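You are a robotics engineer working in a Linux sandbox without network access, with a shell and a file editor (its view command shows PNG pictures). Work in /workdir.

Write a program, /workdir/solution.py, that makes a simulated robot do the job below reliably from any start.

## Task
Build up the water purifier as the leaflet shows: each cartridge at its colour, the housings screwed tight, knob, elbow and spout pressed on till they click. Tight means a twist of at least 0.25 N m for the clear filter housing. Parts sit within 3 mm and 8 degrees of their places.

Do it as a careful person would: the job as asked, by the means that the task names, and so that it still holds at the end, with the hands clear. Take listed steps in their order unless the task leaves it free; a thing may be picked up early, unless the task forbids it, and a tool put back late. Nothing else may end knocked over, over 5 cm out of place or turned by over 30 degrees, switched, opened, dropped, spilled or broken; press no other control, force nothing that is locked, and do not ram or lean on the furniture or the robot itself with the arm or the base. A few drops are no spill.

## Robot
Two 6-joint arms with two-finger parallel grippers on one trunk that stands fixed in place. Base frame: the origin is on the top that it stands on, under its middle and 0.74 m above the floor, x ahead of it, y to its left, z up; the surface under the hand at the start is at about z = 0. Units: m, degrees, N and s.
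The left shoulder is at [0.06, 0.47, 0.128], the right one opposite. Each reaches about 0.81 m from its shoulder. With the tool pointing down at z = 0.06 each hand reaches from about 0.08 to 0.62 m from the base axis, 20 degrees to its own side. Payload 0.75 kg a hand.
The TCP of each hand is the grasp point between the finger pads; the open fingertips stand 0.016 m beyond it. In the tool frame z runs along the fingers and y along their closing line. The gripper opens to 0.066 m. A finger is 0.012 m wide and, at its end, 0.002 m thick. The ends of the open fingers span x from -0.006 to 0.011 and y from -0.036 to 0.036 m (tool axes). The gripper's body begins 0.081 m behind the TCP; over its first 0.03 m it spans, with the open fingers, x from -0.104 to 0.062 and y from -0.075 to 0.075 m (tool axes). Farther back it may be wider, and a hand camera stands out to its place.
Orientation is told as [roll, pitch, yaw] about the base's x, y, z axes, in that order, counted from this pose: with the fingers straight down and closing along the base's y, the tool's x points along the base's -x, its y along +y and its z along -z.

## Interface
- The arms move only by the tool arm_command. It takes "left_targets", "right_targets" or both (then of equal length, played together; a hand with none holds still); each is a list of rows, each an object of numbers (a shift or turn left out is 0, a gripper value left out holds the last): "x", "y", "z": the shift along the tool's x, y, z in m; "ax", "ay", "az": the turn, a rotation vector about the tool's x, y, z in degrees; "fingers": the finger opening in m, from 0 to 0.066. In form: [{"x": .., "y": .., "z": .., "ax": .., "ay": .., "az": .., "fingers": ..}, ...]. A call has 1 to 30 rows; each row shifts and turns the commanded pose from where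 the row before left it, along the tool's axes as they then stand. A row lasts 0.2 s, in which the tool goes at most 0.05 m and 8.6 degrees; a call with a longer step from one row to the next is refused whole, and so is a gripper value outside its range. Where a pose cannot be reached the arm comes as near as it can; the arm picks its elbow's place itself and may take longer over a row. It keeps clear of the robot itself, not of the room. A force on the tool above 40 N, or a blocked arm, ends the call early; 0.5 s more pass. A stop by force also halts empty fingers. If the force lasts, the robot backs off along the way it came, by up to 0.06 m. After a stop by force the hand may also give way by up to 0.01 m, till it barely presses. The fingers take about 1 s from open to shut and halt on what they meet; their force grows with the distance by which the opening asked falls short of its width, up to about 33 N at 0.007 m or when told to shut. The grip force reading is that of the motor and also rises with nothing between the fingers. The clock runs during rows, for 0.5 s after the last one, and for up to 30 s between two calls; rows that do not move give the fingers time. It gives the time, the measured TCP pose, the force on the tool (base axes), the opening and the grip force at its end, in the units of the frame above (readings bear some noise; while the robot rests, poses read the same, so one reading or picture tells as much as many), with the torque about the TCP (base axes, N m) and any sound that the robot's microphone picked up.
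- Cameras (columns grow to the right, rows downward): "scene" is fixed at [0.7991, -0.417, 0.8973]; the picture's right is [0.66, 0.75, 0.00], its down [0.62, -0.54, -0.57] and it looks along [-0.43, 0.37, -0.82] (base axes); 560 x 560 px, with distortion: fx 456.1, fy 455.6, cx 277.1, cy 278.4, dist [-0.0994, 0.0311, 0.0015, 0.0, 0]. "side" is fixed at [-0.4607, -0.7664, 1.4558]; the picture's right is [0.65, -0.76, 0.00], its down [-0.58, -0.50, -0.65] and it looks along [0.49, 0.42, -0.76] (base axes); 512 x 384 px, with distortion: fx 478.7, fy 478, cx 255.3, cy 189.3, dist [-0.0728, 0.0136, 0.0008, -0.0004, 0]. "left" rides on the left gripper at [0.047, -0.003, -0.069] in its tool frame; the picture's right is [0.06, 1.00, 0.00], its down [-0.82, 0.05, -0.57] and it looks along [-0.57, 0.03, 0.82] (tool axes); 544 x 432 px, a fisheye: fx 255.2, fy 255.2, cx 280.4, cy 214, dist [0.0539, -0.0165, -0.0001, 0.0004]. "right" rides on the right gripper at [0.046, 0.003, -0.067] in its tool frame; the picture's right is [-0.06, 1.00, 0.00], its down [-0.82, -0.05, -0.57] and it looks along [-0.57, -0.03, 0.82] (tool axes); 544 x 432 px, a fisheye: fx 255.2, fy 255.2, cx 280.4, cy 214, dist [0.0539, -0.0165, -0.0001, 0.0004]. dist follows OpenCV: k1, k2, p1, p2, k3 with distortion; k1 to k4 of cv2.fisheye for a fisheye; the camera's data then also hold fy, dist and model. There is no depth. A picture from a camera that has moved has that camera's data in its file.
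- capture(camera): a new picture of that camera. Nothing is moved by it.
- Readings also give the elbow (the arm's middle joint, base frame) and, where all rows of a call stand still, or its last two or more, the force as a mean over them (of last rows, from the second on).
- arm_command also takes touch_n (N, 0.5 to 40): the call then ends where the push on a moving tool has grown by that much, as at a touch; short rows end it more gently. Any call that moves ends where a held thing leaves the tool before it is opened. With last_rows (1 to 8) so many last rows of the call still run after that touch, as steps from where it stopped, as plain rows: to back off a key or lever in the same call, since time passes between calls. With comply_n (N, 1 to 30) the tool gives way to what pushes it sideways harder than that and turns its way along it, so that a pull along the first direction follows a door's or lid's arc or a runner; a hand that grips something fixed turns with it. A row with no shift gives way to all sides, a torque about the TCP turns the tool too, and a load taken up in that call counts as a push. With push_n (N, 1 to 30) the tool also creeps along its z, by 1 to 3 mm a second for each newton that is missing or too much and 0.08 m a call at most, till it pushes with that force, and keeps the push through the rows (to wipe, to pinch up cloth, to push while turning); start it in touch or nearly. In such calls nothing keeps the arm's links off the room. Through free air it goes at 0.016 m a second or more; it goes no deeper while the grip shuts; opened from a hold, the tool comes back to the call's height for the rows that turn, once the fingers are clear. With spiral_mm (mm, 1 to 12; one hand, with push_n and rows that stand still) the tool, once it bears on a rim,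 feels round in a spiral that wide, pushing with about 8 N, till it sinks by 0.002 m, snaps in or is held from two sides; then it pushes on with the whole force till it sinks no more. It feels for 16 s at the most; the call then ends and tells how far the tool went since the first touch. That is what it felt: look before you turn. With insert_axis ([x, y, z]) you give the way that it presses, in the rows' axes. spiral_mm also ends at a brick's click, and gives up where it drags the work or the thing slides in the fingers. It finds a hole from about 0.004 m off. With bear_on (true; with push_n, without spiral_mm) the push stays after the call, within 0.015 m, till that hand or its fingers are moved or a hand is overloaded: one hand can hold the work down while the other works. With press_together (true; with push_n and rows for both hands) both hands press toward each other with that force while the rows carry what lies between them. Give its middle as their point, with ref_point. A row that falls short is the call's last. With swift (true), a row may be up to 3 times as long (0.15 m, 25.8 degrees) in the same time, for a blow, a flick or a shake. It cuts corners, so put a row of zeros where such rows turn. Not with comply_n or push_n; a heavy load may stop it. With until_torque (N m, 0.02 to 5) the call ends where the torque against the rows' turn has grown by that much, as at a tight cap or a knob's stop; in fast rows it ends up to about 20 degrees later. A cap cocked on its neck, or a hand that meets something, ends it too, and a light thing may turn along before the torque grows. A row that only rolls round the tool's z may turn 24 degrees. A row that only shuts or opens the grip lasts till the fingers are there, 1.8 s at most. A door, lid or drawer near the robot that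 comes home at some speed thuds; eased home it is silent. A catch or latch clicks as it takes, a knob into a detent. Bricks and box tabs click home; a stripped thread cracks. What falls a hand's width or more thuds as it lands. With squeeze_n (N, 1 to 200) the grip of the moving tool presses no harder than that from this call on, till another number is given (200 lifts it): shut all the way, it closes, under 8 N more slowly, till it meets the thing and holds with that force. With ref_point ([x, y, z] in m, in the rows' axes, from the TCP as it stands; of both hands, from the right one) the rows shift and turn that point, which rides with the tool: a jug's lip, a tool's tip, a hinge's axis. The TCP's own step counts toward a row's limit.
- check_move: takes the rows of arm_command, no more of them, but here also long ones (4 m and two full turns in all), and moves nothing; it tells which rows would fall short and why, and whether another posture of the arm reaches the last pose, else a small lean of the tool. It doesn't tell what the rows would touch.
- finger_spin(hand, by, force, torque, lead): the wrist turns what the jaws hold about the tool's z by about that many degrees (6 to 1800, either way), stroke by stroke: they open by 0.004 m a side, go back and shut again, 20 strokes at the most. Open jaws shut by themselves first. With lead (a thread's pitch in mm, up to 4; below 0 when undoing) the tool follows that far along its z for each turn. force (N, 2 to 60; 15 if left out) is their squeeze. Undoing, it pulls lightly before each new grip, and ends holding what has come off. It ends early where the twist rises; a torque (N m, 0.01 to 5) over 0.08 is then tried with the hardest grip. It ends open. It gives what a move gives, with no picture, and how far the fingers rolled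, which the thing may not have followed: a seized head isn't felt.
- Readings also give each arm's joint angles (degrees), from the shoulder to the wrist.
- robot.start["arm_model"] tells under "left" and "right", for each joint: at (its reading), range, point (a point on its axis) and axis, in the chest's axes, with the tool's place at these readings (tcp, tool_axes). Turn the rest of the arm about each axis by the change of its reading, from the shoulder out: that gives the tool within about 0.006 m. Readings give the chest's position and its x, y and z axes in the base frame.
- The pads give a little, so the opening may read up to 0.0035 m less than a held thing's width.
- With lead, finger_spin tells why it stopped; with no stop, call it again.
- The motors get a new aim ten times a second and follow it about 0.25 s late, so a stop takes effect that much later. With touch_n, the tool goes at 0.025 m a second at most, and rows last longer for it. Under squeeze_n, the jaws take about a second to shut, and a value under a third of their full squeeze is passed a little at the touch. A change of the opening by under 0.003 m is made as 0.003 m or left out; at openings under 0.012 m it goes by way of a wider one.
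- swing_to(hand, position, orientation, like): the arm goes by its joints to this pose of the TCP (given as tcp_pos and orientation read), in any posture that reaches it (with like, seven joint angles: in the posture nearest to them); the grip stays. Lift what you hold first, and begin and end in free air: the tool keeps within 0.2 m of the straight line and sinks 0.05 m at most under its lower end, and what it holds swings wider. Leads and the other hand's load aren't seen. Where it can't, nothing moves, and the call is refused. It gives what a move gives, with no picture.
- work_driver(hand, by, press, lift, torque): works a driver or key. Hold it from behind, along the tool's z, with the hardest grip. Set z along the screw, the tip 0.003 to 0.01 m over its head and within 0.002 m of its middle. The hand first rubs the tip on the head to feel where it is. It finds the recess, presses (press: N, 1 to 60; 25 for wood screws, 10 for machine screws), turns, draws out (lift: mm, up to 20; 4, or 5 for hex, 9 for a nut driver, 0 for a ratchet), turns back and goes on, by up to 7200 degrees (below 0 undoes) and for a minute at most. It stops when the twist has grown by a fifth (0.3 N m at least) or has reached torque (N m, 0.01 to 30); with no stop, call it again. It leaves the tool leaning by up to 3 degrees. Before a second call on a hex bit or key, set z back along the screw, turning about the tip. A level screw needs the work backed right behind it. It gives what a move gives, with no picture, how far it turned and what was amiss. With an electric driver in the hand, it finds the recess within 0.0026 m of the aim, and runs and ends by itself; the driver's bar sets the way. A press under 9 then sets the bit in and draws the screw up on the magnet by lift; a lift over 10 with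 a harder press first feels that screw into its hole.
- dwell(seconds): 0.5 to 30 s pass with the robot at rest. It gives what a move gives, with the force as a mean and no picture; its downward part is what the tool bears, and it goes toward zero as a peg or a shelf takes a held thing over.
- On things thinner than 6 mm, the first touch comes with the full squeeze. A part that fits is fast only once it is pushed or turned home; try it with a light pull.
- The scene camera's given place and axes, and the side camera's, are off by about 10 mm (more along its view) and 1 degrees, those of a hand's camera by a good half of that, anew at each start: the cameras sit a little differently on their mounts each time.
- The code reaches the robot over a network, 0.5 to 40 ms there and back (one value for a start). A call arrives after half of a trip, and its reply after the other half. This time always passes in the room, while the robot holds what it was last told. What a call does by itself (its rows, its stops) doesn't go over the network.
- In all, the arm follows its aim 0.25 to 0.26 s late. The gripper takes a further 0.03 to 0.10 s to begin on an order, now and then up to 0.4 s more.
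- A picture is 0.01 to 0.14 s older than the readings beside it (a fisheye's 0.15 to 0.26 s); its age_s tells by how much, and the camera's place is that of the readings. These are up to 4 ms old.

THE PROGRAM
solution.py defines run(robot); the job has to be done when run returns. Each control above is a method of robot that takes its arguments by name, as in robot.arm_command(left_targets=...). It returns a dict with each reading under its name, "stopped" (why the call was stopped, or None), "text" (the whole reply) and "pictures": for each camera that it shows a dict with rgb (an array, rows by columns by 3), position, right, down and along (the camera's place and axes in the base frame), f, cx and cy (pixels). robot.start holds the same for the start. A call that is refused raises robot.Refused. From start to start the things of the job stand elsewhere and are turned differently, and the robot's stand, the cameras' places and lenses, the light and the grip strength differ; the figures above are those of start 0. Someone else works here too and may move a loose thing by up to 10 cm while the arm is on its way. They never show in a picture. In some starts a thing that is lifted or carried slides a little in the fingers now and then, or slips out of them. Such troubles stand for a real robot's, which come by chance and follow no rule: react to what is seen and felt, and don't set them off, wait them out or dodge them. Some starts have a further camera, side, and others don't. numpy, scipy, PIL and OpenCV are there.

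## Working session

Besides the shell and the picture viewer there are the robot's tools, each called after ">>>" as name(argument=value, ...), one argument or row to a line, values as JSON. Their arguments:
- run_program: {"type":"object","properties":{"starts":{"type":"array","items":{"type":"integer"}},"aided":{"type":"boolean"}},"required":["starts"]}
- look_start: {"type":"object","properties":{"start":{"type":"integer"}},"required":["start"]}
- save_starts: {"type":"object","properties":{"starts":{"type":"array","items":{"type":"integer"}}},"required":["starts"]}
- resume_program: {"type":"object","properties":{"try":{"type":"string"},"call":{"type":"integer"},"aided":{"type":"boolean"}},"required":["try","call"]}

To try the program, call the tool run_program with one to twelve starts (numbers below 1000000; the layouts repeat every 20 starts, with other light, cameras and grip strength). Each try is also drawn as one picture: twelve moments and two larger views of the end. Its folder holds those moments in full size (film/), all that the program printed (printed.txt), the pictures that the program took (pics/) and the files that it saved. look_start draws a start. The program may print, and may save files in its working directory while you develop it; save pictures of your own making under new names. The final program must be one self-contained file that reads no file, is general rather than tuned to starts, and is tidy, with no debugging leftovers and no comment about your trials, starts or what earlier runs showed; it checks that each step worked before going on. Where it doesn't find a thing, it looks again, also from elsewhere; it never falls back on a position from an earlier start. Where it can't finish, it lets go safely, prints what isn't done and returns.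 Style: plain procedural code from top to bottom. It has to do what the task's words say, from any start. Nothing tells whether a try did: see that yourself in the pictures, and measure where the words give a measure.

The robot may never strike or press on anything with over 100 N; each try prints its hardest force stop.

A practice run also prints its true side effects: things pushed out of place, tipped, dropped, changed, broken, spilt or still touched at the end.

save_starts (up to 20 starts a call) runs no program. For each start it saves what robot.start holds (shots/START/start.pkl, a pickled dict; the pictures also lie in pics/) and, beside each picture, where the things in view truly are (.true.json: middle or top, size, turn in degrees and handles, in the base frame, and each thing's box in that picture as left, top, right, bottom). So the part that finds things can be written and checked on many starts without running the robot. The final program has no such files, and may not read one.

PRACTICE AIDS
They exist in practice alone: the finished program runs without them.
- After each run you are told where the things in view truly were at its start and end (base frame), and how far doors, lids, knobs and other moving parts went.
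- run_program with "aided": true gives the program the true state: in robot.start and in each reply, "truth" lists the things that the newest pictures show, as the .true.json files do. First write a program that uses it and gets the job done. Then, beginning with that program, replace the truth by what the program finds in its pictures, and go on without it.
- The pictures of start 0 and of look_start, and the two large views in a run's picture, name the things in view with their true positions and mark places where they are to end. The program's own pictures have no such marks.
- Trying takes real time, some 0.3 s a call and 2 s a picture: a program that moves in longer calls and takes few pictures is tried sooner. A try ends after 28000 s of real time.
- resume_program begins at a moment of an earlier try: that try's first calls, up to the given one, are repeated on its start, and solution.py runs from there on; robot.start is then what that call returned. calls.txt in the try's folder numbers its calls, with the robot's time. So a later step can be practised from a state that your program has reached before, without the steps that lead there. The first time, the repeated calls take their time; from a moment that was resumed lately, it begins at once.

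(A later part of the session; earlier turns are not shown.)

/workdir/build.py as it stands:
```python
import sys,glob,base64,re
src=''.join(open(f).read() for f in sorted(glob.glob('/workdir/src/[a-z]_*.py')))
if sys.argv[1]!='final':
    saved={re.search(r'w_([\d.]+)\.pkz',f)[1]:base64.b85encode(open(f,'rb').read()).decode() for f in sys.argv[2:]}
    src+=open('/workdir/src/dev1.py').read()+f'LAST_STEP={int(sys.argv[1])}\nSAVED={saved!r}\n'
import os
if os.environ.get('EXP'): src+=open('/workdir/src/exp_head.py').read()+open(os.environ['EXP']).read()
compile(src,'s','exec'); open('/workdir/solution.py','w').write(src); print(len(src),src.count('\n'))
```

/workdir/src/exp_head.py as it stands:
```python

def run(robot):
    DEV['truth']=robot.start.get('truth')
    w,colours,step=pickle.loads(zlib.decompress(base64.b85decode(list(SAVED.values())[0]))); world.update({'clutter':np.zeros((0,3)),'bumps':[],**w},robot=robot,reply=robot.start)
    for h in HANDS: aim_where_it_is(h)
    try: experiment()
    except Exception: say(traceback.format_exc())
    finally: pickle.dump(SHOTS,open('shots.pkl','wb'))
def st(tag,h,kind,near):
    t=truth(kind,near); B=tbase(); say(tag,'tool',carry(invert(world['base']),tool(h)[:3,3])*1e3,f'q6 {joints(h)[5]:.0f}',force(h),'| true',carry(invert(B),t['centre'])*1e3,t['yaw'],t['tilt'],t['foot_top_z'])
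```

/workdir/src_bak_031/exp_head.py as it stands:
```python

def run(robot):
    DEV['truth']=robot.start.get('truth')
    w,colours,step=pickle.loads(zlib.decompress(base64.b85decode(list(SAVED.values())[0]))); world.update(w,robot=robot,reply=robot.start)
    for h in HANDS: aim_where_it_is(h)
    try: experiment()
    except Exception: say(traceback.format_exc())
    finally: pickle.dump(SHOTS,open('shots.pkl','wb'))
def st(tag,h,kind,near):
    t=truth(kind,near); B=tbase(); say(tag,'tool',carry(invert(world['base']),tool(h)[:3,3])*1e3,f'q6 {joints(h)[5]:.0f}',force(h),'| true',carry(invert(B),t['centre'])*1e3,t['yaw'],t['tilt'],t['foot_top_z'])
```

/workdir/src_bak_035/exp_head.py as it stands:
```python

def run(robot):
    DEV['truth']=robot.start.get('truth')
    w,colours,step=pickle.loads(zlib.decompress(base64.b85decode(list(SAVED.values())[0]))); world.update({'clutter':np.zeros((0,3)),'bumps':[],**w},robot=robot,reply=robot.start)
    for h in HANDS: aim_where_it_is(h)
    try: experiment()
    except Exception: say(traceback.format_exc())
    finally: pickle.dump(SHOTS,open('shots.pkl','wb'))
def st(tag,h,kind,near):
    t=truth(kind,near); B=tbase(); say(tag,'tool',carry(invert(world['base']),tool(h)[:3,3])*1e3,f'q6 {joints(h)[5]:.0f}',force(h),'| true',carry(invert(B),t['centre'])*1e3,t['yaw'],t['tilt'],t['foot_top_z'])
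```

```bash
cd /workdir && cut -c1-200 runs/038_start70/out.txt | grep -v "  load\|  base" | head -70; python3 build.py 15
```

```text
1176.1 ===== elbow cpu 1 calls 0 pics 0
1183.8   holders [[335.0, -253.0, 11.0], [314.0, -150.0, 11.0]]
1183.8  examine #0 True elbow [ 354.2 -222.6   12.5] y63 t89 | err [1.3 2.1 0.5] y49.0 t90 share 0.88  
1183.8  plan right cost 13.5 final False tilts 11 9 point [ 0.  0. 18.]
1201.5  picked #2 ('elbow', 0.83, 39) elbow [ 354.3 -223.2   46.5] y55 t90 | err [1.4 2.5 0.5] y55.0 t89 g 0.0347
1207.8  lined up onbase [ 129.9 -420.3   21.8] t90.2 | true [ 131.3 -421.1   22. ] y40 t89 z[0.01, 0.033]
1209.2  lowered onbase [ 130.2 -420.8    7.3] t90.0 | true [ 131.3 -421.1    8. ] y42 t89 z[-0.004, 0.019] F[-2.7, -1.0, 16.3] T[-0.05, 0.49, 0.08] g0.0347
1212.0  released onbase [ 130.2 -420.8    7.3] t90.0 | true [ 131.3 -421.1    8. ] y36 t90 z[-0.003, 0.019]
1217.8   holders [[335.0, -253.0, 11.0], [314.0, -150.0, 11.0]]
1217.8  examine #4 True elbow [ 329.  -430.1    8.9] y8 t92 | err [2.1 1.7 0.9] y29.0 t90 share 0.98  
1217.8  plan right cost 5.7 final True tilts 32 60 point [  0. -12.  27.]
1233.5  picked #6 ('elbow', 0.78, 40) elbow [ 327.1 -430.1   42.8] y8 t92 | err [ 1.2  1.6 -0.2] y27.0 t90 g 0.0398
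1248.0  lined up onbase [-114.6  -57.6   67. ] t0.3 | true [-112.9  -57.2   66. ] y-16 t2 z[0.048, 0.085]
1255.9  lowered onbase [-114.9  -57.1   50.6] t0.4 | true [-114.   -56.3   50. ] y-16 t3 z[0.031, 0.068] F[-0.1, -0.3, 4.5] T[-0.16, 0.17, 0.29] g0.0397
1258.8  released onbase [-114.9  -57.1   50.6] t0.4 | true [-116.   -56.6   49. ] y-15 t6 z[0.029, 0.069]
1259.8   turn -12.0 onbase [-114.9  -57.1   50.6] t0.4 | true [-116.   -56.6   49. ] y-15 t6 z[0.029, 0.069]
1259.8   sits True [-0.  -1.5  2.2] [ 0.6 -0.4  1.4]
1259.8  placed True ('elbow', 0.68, 30) onbase [-114.8  -57.2   49. ] t0.0 | true [-116.   -56.6   49. ] y-15 t6 z[0.029, 0.069]
1285.0   holders [[335.0, -253.0, 11.0], [314.0, -150.0, 11.0]]
1285.0  examine #11 True elbow [130.5 -43.   50.2] y-6 t3 | err [-1.  -1.8  1.2] y-6.0 t5 share 0.96  
1285.0   sits True [ 0.3 -1.9  2.2] [3.  0.5 0.6]
1285.0   turn 0.6 onbase [-111.7  -59.4   50.2] t3.1 | true [-110.8  -57.9   49. ] y1 t5 z[0.029, 0.069]
1292.6   bear 7 [0.  1.1 2.5] F[0.9, 4.3, 9.6] T[0.27, 0.12, -0.06] g0.0059 [0.029, 0.068]
1293.6   bear 13 [-0.1  1.3  2.4] F[0.8, 4.8, 16.1] T[0.25, -0.04, 0.02] g0.0059 [0.029, 0.068]
1294.5   ! arm_command  snap
1294.5   bear 18 [0.  1.9 1.4] F[1.4, 10.6, 17.9] T[-0.07, 0.14, -0.07] g0.0058 [0.03, 0.066]
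1296.6  pushed onbase [-112.   -57.5   48. ] t0.0 | true [-110.9  -56.9   48. ] y1 t0 z[0.03, 0.066]
1297.6   turn 0.6 onbase [-111.7  -59.4   50.2] t3.1 | true [-110.9  -56.9   48. ] y1 t0 z[0.03, 0.066]
1297.6   sits True [-0.2  0.1 -0.6] [-1.1 -1.   0.2]
1297.6  CONFIRMED True ('elbow', 0.68, 23) onbase [-111.9  -57.5   48. ] t0.0 | true [-110.9  -56.9   48. ] y1 t0 z[0.03, 0.066]
1297.6 ===== spout cpu 18 calls 91 pics 14
1306.0   holders [[335.0, -253.0, 11.0], [314.0, -150.0, 11.0]]
1306.0  examine #14 True spout [ 306.2 -157.5   74. ] y-89 t3 | err [-1.3  0.7 -2. ] y-89.0 t3 share 0.86  
1306.0  plan right cost 1.0 final True tilts 3 0 point [ 0.  0. 60.]
1319.3  picked #16 ('spout', 0.9, 112) spout [ 306.7 -159.2  104.7] y-89 t3 | err [-0.8  0.  -4.3] y-89.0 t3 g 0.0077
1330.0  lined up onbase [111.4 -68.2 110.3] t0.4 | true [112.2 -68.8 111. ] y0 t1 z[0.045, 0.177]
1337.9  lowered onbase [111.9 -67.6  95. ] t0.5 | true [112.1 -67.8  96. ] y0 t1 z[0.03, 0.162] F[7.8, 11.8, 10.5] T[-0.37, 0.14, -0.05] g0.0077
1338.8   bear 7 [0.1 0.6 1.4] F[0.9, 0.2, 9.7] T[0.4, -0.11, 0.02] g0.0077 [0.03, 0.162]
1340.0   bear 13 [-0.2  0.1  1.4] F[2.1, 3.2, 15.5] T[0.34, -0.25, 0.03] g0.0077 [0.029, 0.162]
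1340.9   ! arm_command  snap
1340.9   bear 18 [ 0.1  0.3 -0.1] F[-0.4, -1.3, 17.5] T[0.26, -0.11, -0.02] g0.0077 [0.029, 0.161]
1345.0  released onbase [111.9 -68.   93.6] t0.2 | true [111.9 -65.9  95. ] y0 t0 z[0.03, 0.161]
1346.0   turn 0.1 onbase [111.9 -68.   93.6] t0.2 | true [111.9 -65.9  95. ] y0 t0 z[0.03, 0.161]
1346.0   sits True [-0.5  0.  -1.1] [ 0.   0.5 -0.9]
1346.0  CONFIRMED True ('spout', 0.38, 47) onbase [112.1 -67.7  92.8] t0.0 | true [111.9 -65.9  95. ] y0 t0 z[0.03, 0.161]
1348.9 PRINT The purifier is built up.
1348.9 END cpu 20 calls 130 pics 20
111021 2179
```

>>> run_program(
  starts=[72,73,74,75,76],
  aided=true,
)

```text
start 72: the program ran to its end; ended at 1380 s after 1132 calls; force stops 0; side effects: none; picture: runs/039_start72/film.png
truly, at the start (base frame, m): purifier base middle [0.327, 0.057, 0.029], turned 160.0 degrees; red sealing ring middle [0.26, 0.423, 0.013], turned -90.0 degrees; white filter cartridge middle [0.472, 0.342, 0.047], turned -15.0 degrees; blue cartridge stopper middle [0.345, 0.423, 0.013], turned -90.0 degrees; red sealing ring middle [0.26, 0.335, 0.013], turned -90.0 degrees; black filter cartridge middle [0.466, 0.234, 0.047], turned 172.0 degrees; blue cartridge stopper middle [0.335, 0.376, 0.013], turned 12.0 degrees; red sealing ring middle [0.26, 0.247, 0.013], turned -90.0 degrees; orange filter cartridge middle [0.47, 0.412, 0.047], turned 24.0 degrees; blue cartridge stopper middle [0.341, 0.234, 0.013], turned 13.0 degrees; clear filter housing middle [0.43, -0.187, 0.061], turned -90.0 degrees; clear filter housing middle [0.435, -0.263, 0.032], turned -160.0 degrees; clear filter housing middle [0.416, -0.377, 0.032], turned 163.0 degrees; blue inlet elbow middle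 [0.351, -0.288, 0.012], turned 172.0 degrees; black flow knob middle [0.247, -0.315, 0.014], turned -2.0 degrees; swan neck spout middle [0.309, -0.205, 0.076], turned -90.0 degrees
truly, at the end (base frame, m): purifier base middle [0.248, 0.001, 0.029], turned -2.0 degrees; red sealing ring middle [0.337, 0.025, 0.032], turned -48.0 degrees; white filter cartridge middle [0.162, 0.032, 0.087], turned -4.0 degrees; blue cartridge stopper middle [0.337, 0.026, 0.13], turned -108.0 degrees; red sealing ring middle [0.249, 0.029, 0.032], turned -61.0 degrees; black filter cartridge middle [0.25, 0.029, 0.087], turned 140.0 degrees; blue cartridge stopper middle [0.249, 0.029, 0.13], turned -34.0 degrees; red sealing ring middle [0.161, 0.031, 0.032], turned -77.0 degrees; orange filter cartridge middle [0.338, 0.025, 0.087], turned -8.0 degrees; blue cartridge stopper middle [0.162, 0.033, 0.13], turned 68.0 degrees; clear filter housing middle [0.337, 0.025, 0.091], turned -52.0 degrees; clear filter housing middle [0.249, 0.029, 0.091], turned -96.0 degrees; clear filter housing middle [0.162, 0.032, 0.091], turned -82.0 degrees; blue inlet elbow middle [0.135, -0.051, 0.048], turned 0.0 degrees; black flow knob middle [0.247, -0.043, 0.044], turned -155.0 degrees; swan neck spout middle [0.357, -0.07, 0.095], turned -4.0 degrees
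The purifier is built up.

start 73: the program ran to its end; ended at 1455 s after 1256 calls; force stops 0; side effects: none; picture: runs/039_start73/film.png
truly, at the start (base frame, m): purifier base middle [0.38, -0.048, 0.029], turned -20.0 degrees; red sealing ring middle [0.31, 0.373, 0.013], turned -90.0 degrees; white filter cartridge middle [0.52, 0.265, 0.047], turned 149.0 degrees; blue cartridge stopper middle [0.442, 0.359, 0.013], turned 1.0 degrees; red sealing ring middle [0.31, 0.285, 0.013], turned -90.0 degrees; black filter cartridge middle [0.48, 0.197, 0.047], turned -90.0 degrees; blue cartridge stopper middle [0.38, 0.324, 0.013], turned 114.0 degrees; red sealing ring middle [0.31, 0.197, 0.013], turned -90.0 degrees; orange filter cartridge middle [0.506, 0.384, 0.047], turned 20.0 degrees; blue cartridge stopper middle [0.426, 0.187, 0.013], turned 41.0 degrees; clear filter housing middle [0.455, -0.241, 0.032], turned 19.0 degrees; clear filter housing middle [0.48, -0.325, 0.061], turned -90.0 degrees; clear filter housing middle [0.389, -0.524, 0.028], turned -31.0 degrees; blue inlet elbow middle [0.373, -0.35, 0.022], turned -90.0 degrees; black flow knob middle [0.298, -0.386, 0.014], turned 26.0 degrees; swan neck spout middle [0.359, -0.255, 0.076], turned -90.0 degrees
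truly, at the end (base frame, m): purifier base middle [0.249, -0.002, 0.029], turned -7.0 degrees; red sealing ring middle [0.339, 0.015, 0.032], turned -54.0 degrees; white filter cartridge middle [0.165, 0.036, 0.087], turned 37.0 degrees; blue cartridge stopper middle [0.339, 0.015, 0.13], turned 111.0 degrees; red sealing ring middle [0.251, 0.025, 0.032], turned -64.0 degrees; black filter cartridge middle [0.251, 0.025, 0.087], turned -82.0 degrees; blue cartridge stopper middle [0.251, 0.026, 0.13], turned 61.0 degrees; red sealing ring middle [0.164, 0.036, 0.032], turned -68.0 degrees; orange filter cartridge middle [0.339, 0.015, 0.087], turned -17.0 degrees; blue cartridge stopper middle [0.165, 0.036, 0.13], turned -176.0 degrees; clear filter housing middle [0.339, 0.016, 0.091], turned 17.0 degrees; clear filter housing middle [0.164, 0.036, 0.091], turned -26.0 degrees; clear filter housing middle [0.252, 0.026, 0.091], turned -86.0 degrees; blue inlet elbow middle [0.131, -0.045, 0.048], turned -6.0 degrees; black flow knob middle [0.244, -0.046, 0.044], turned -24.0 degrees; swan neck spout middle [0.352, -0.081, 0.095], turned -7.0 degrees
stopper 2: it is not between the fingers as it should be
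The purifier is built up.

start 74: the program ran to its end; ended at 1329 s after 1144 calls; force stops 0; side effects: none; picture: runs/039_start74/film.png
truly, at the start (base frame, m): purifier base middle [0.404, 0.072, 0.029], turned -88.0 degrees; red sealing ring middle [0.31, 0.473, 0.013], turned -90.0 degrees; white filter cartridge middle [0.521, 0.393, 0.047], turned -152.0 degrees; blue cartridge stopper middle [0.434, 0.329, 0.013], turned 49.0 degrees; red sealing ring middle [0.31, 0.385, 0.013], turned -90.0 degrees; black filter cartridge middle [0.457, 0.269, 0.047], turned 83.0 degrees; blue cartridge stopper middle [0.387, 0.44, 0.013], turned 71.0 degrees; red sealing ring middle [0.31, 0.297, 0.013], turned -90.0 degrees; orange filter cartridge middle [0.504, 0.48, 0.047], turned -121.0 degrees; blue cartridge stopper middle [0.514, 0.07, 0.009], turned -95.0 degrees; clear filter housing middle [0.48, -0.137, 0.061], turned -90.0 degrees; clear filter housing middle [0.457, -0.213, 0.032], turned -172.0 degrees; clear filter housing middle [0.48, -0.313, 0.061], turned -90.0 degrees; blue inlet elbow middle [0.386, -0.294, 0.012], turned 157.0 degrees; black flow knob middle [0.17, -0.384, 0.01], turned 55.0 degrees; swan neck spout middle [0.359, -0.155, 0.076], turned -90.0 degrees
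truly, at the end (base frame, m): purifier base middle [0.249, 0.003, 0.029], turned -7.0 degrees; red sealing ring middle [0.34, 0.02, 0.032], turned 96.0 degrees; white filter cartridge middle [0.164, 0.042, 0.087], turned 126.0 degrees; blue cartridge stopper middle [0.164, 0.041, 0.13], turned -18.0 degrees; red sealing ring middle [0.251, 0.031, 0.032], turned -68.0 degrees; black filter cartridge middle [0.252, 0.03, 0.087], turned 60.0 degrees; blue cartridge stopper middle [0.252, 0.031, 0.13], turned 109.0 degrees; red sealing ring middle [0.164, 0.041, 0.032], turned -64.0 degrees; orange filter cartridge middle [0.339, 0.02, 0.087], turned -173.0 degrees; blue cartridge stopper middle [0.339, 0.02, 0.13], turned -72.0 degrees; clear filter housing middle [0.165, 0.041, 0.091], turned -57.0 degrees; clear filter housing middle [0.339, 0.019, 0.091], turned -96.0 degrees; clear filter housing middle [0.252, 0.03, 0.091], turned -27.0 degrees; blue inlet elbow middle [0.386, -0.294, 0.012], turned 157.0 degrees; black flow knob middle [0.17, -0.384, 0.01], turned 55.0 degrees; swan neck spout middle [0.359, -0.155, 0.076], turned -90.0 degrees
moving the base: stopped in row 4 (left hand): the held thing left the tool; the commanded pose is now the measured one
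knob: no hand can take it as it lies
knob: no hand can take it as it lies
knob: no hand can take it as it lies
knob: no hand can take it as it lies
knob: no hand can take it as it lies
Stopped: it could not be fitted
Not done: knob, elbow, spout

start 75: the program ran to its end; ended at 1549 s after 1336 calls; force stops 0; side effects: none; picture: runs/039_start75/film.png
truly, at the start (base frame, m): purifier base middle [0.32, 0.005, 0.029], turned -165.0 degrees; red sealing ring middle [0.26, 0.373, 0.013], turned -90.0 degrees; white filter cartridge middle [0.419, 0.259, 0.047], turned -96.0 degrees; blue cartridge stopper middle [0.374, 0.391, 0.013], turned 126.0 degrees; red sealing ring middle [0.26, 0.285, 0.013], turned -90.0 degrees; black filter cartridge middle [0.43, 0.197, 0.047], turned -90.0 degrees; blue cartridge stopper middle [0.36, 0.301, 0.013], turned -135.0 degrees; red sealing ring middle [0.26, 0.197, 0.013], turned -90.0 degrees; orange filter cartridge middle [0.433, 0.397, 0.047], turned 162.0 degrees; blue cartridge stopper middle [0.345, 0.197, 0.013], turned -90.0 degrees; clear filter housing middle [0.397, -0.236, 0.032], turned -29.0 degrees; clear filter housing middle [0.43, -0.325, 0.061], turned -90.0 degrees; clear filter housing middle [0.43, -0.413, 0.061], turned -90.0 degrees; blue inlet elbow middle [0.346, -0.303, 0.012], turned -149.0 degrees; black flow knob middle [0.295, -0.403, 0.014], turned 158.0 degrees; swan neck spout middle [0.309, -0.255, 0.076], turned -90.0 degrees
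truly, at the end (base frame, m): purifier base middle [0.257, 0.007, 0.029], turned -7.0 degrees; red sealing ring middle [0.259, 0.035, 0.032], turned -66.0 degrees; white filter cartridge middle [0.172, 0.045, 0.087], turned -102.0 degrees; blue cartridge stopper middle [0.26, 0.035, 0.13], turned 116.0 degrees; red sealing ring middle [0.347, 0.025, 0.032], turned -47.0 degrees; black filter cartridge middle [0.26, 0.036, 0.087], turned -99.0 degrees; blue cartridge stopper middle [0.347, 0.026, 0.13], turned -69.0 degrees; red sealing ring middle [0.172, 0.045, 0.032], turned -65.0 degrees; orange filter cartridge middle [0.348, 0.026, 0.087], turned 124.0 degrees; blue cartridge stopper middle [0.172, 0.046, 0.13], turned 69.0 degrees; clear filter housing middle [0.347, 0.025, 0.091], turned -72.0 degrees; clear filter housing middle [0.26, 0.035, 0.091], turned -41.0 degrees; clear filter housing middle [0.173, 0.045, 0.091], turned -56.0 degrees; blue inlet elbow middle [0.139, -0.035, 0.048], turned -7.0 degrees; black flow knob middle [0.252, -0.036, 0.044], turned -178.0 degrees; swan neck spout middle [0.36, -0.071, 0.095], turned -7.0 degrees
moving the base: stopped in row 3 (right hand): the held thing left the tool; the commanded pose is now the measured one
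knob: it is no longer where it was seen
The purifier is built up.

start 76: the program ran to its end; ended at 1394 s after 1176 calls; force stops 1, the hardest at 75 N; side effects: none; picture: runs/039_start76/film.png
truly, at the start (base frame, m): purifier base middle [0.332, -0.089, 0.029], turned 157.0 degrees; red sealing ring middle [0.26, 0.323, 0.013], turned -90.0 degrees; white filter cartridge middle [0.445, 0.26, 0.047], turned 174.0 degrees; blue cartridge stopper middle [0.335, 0.359, 0.013], turned 29.0 degrees; red sealing ring middle [0.26, 0.235, 0.013], turned -90.0 degrees; black filter cartridge middle [0.451, 0.068, 0.043], turned -31.0 degrees; blue cartridge stopper middle [0.323, 0.237, 0.013], turned 166.0 degrees; red sealing ring middle [0.26, 0.147, 0.013], turned -90.0 degrees; orange filter cartridge middle [0.426, 0.337, 0.047], turned -176.0 degrees; blue cartridge stopper middle [0.342, 0.129, 0.013], turned 33.0 degrees; clear filter housing middle [0.405, -0.276, 0.061], turned -85.0 degrees; clear filter housing middle [0.412, -0.363, 0.061], turned -85.0 degrees; clear filter housing middle [0.406, -0.463, 0.032], turned -16.0 degrees; blue inlet elbow middle [0.34, -0.404, 0.012], turned 109.0 degrees; black flow knob middle [0.235, -0.441, 0.014], turned -69.0 degrees; swan neck spout middle [0.286, -0.304, 0.076], turned -85.0 degrees
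truly, at the end (base frame, m): purifier base middle [0.237, 0.0, 0.029], turned -5.0 degrees; red sealing ring middle [0.327, 0.02, 0.032], turned -52.0 degrees; white filter cartridge middle [0.152, 0.036, 0.087], turned 136.0 degrees; blue cartridge stopper middle [0.239, 0.028, 0.13], turned -28.0 degrees; red sealing ring middle [0.239, 0.028, 0.032], turned -64.0 degrees; black filter cartridge middle [0.24, 0.028, 0.087], turned 66.0 degrees; blue cartridge stopper middle [0.153, 0.037, 0.13], turned 143.0 degrees; red sealing ring middle [0.152, 0.036, 0.032], turned -62.0 degrees; orange filter cartridge middle [0.327, 0.02, 0.087], turned 147.0 degrees; blue cartridge stopper middle [0.327, 0.02, 0.13], turned -138.0 degrees; clear filter housing middle [0.152, 0.036, 0.091], turned -96.0 degrees; clear filter housing middle [0.24, 0.028, 0.091], turned -20.0 degrees; clear filter housing middle [0.328, 0.02, 0.091], turned -58.0 degrees; blue inlet elbow middle [0.121, -0.045, 0.048], turned -5.0 degrees; black flow knob middle [0.233, -0.044, 0.044], turned 136.0 degrees; swan neck spout middle [0.344, -0.076, 0.095], turned -2.0 degrees
stopper 3: it is no longer where it was seen
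Not done: housing 1 (fast, but it does not show straight)
```

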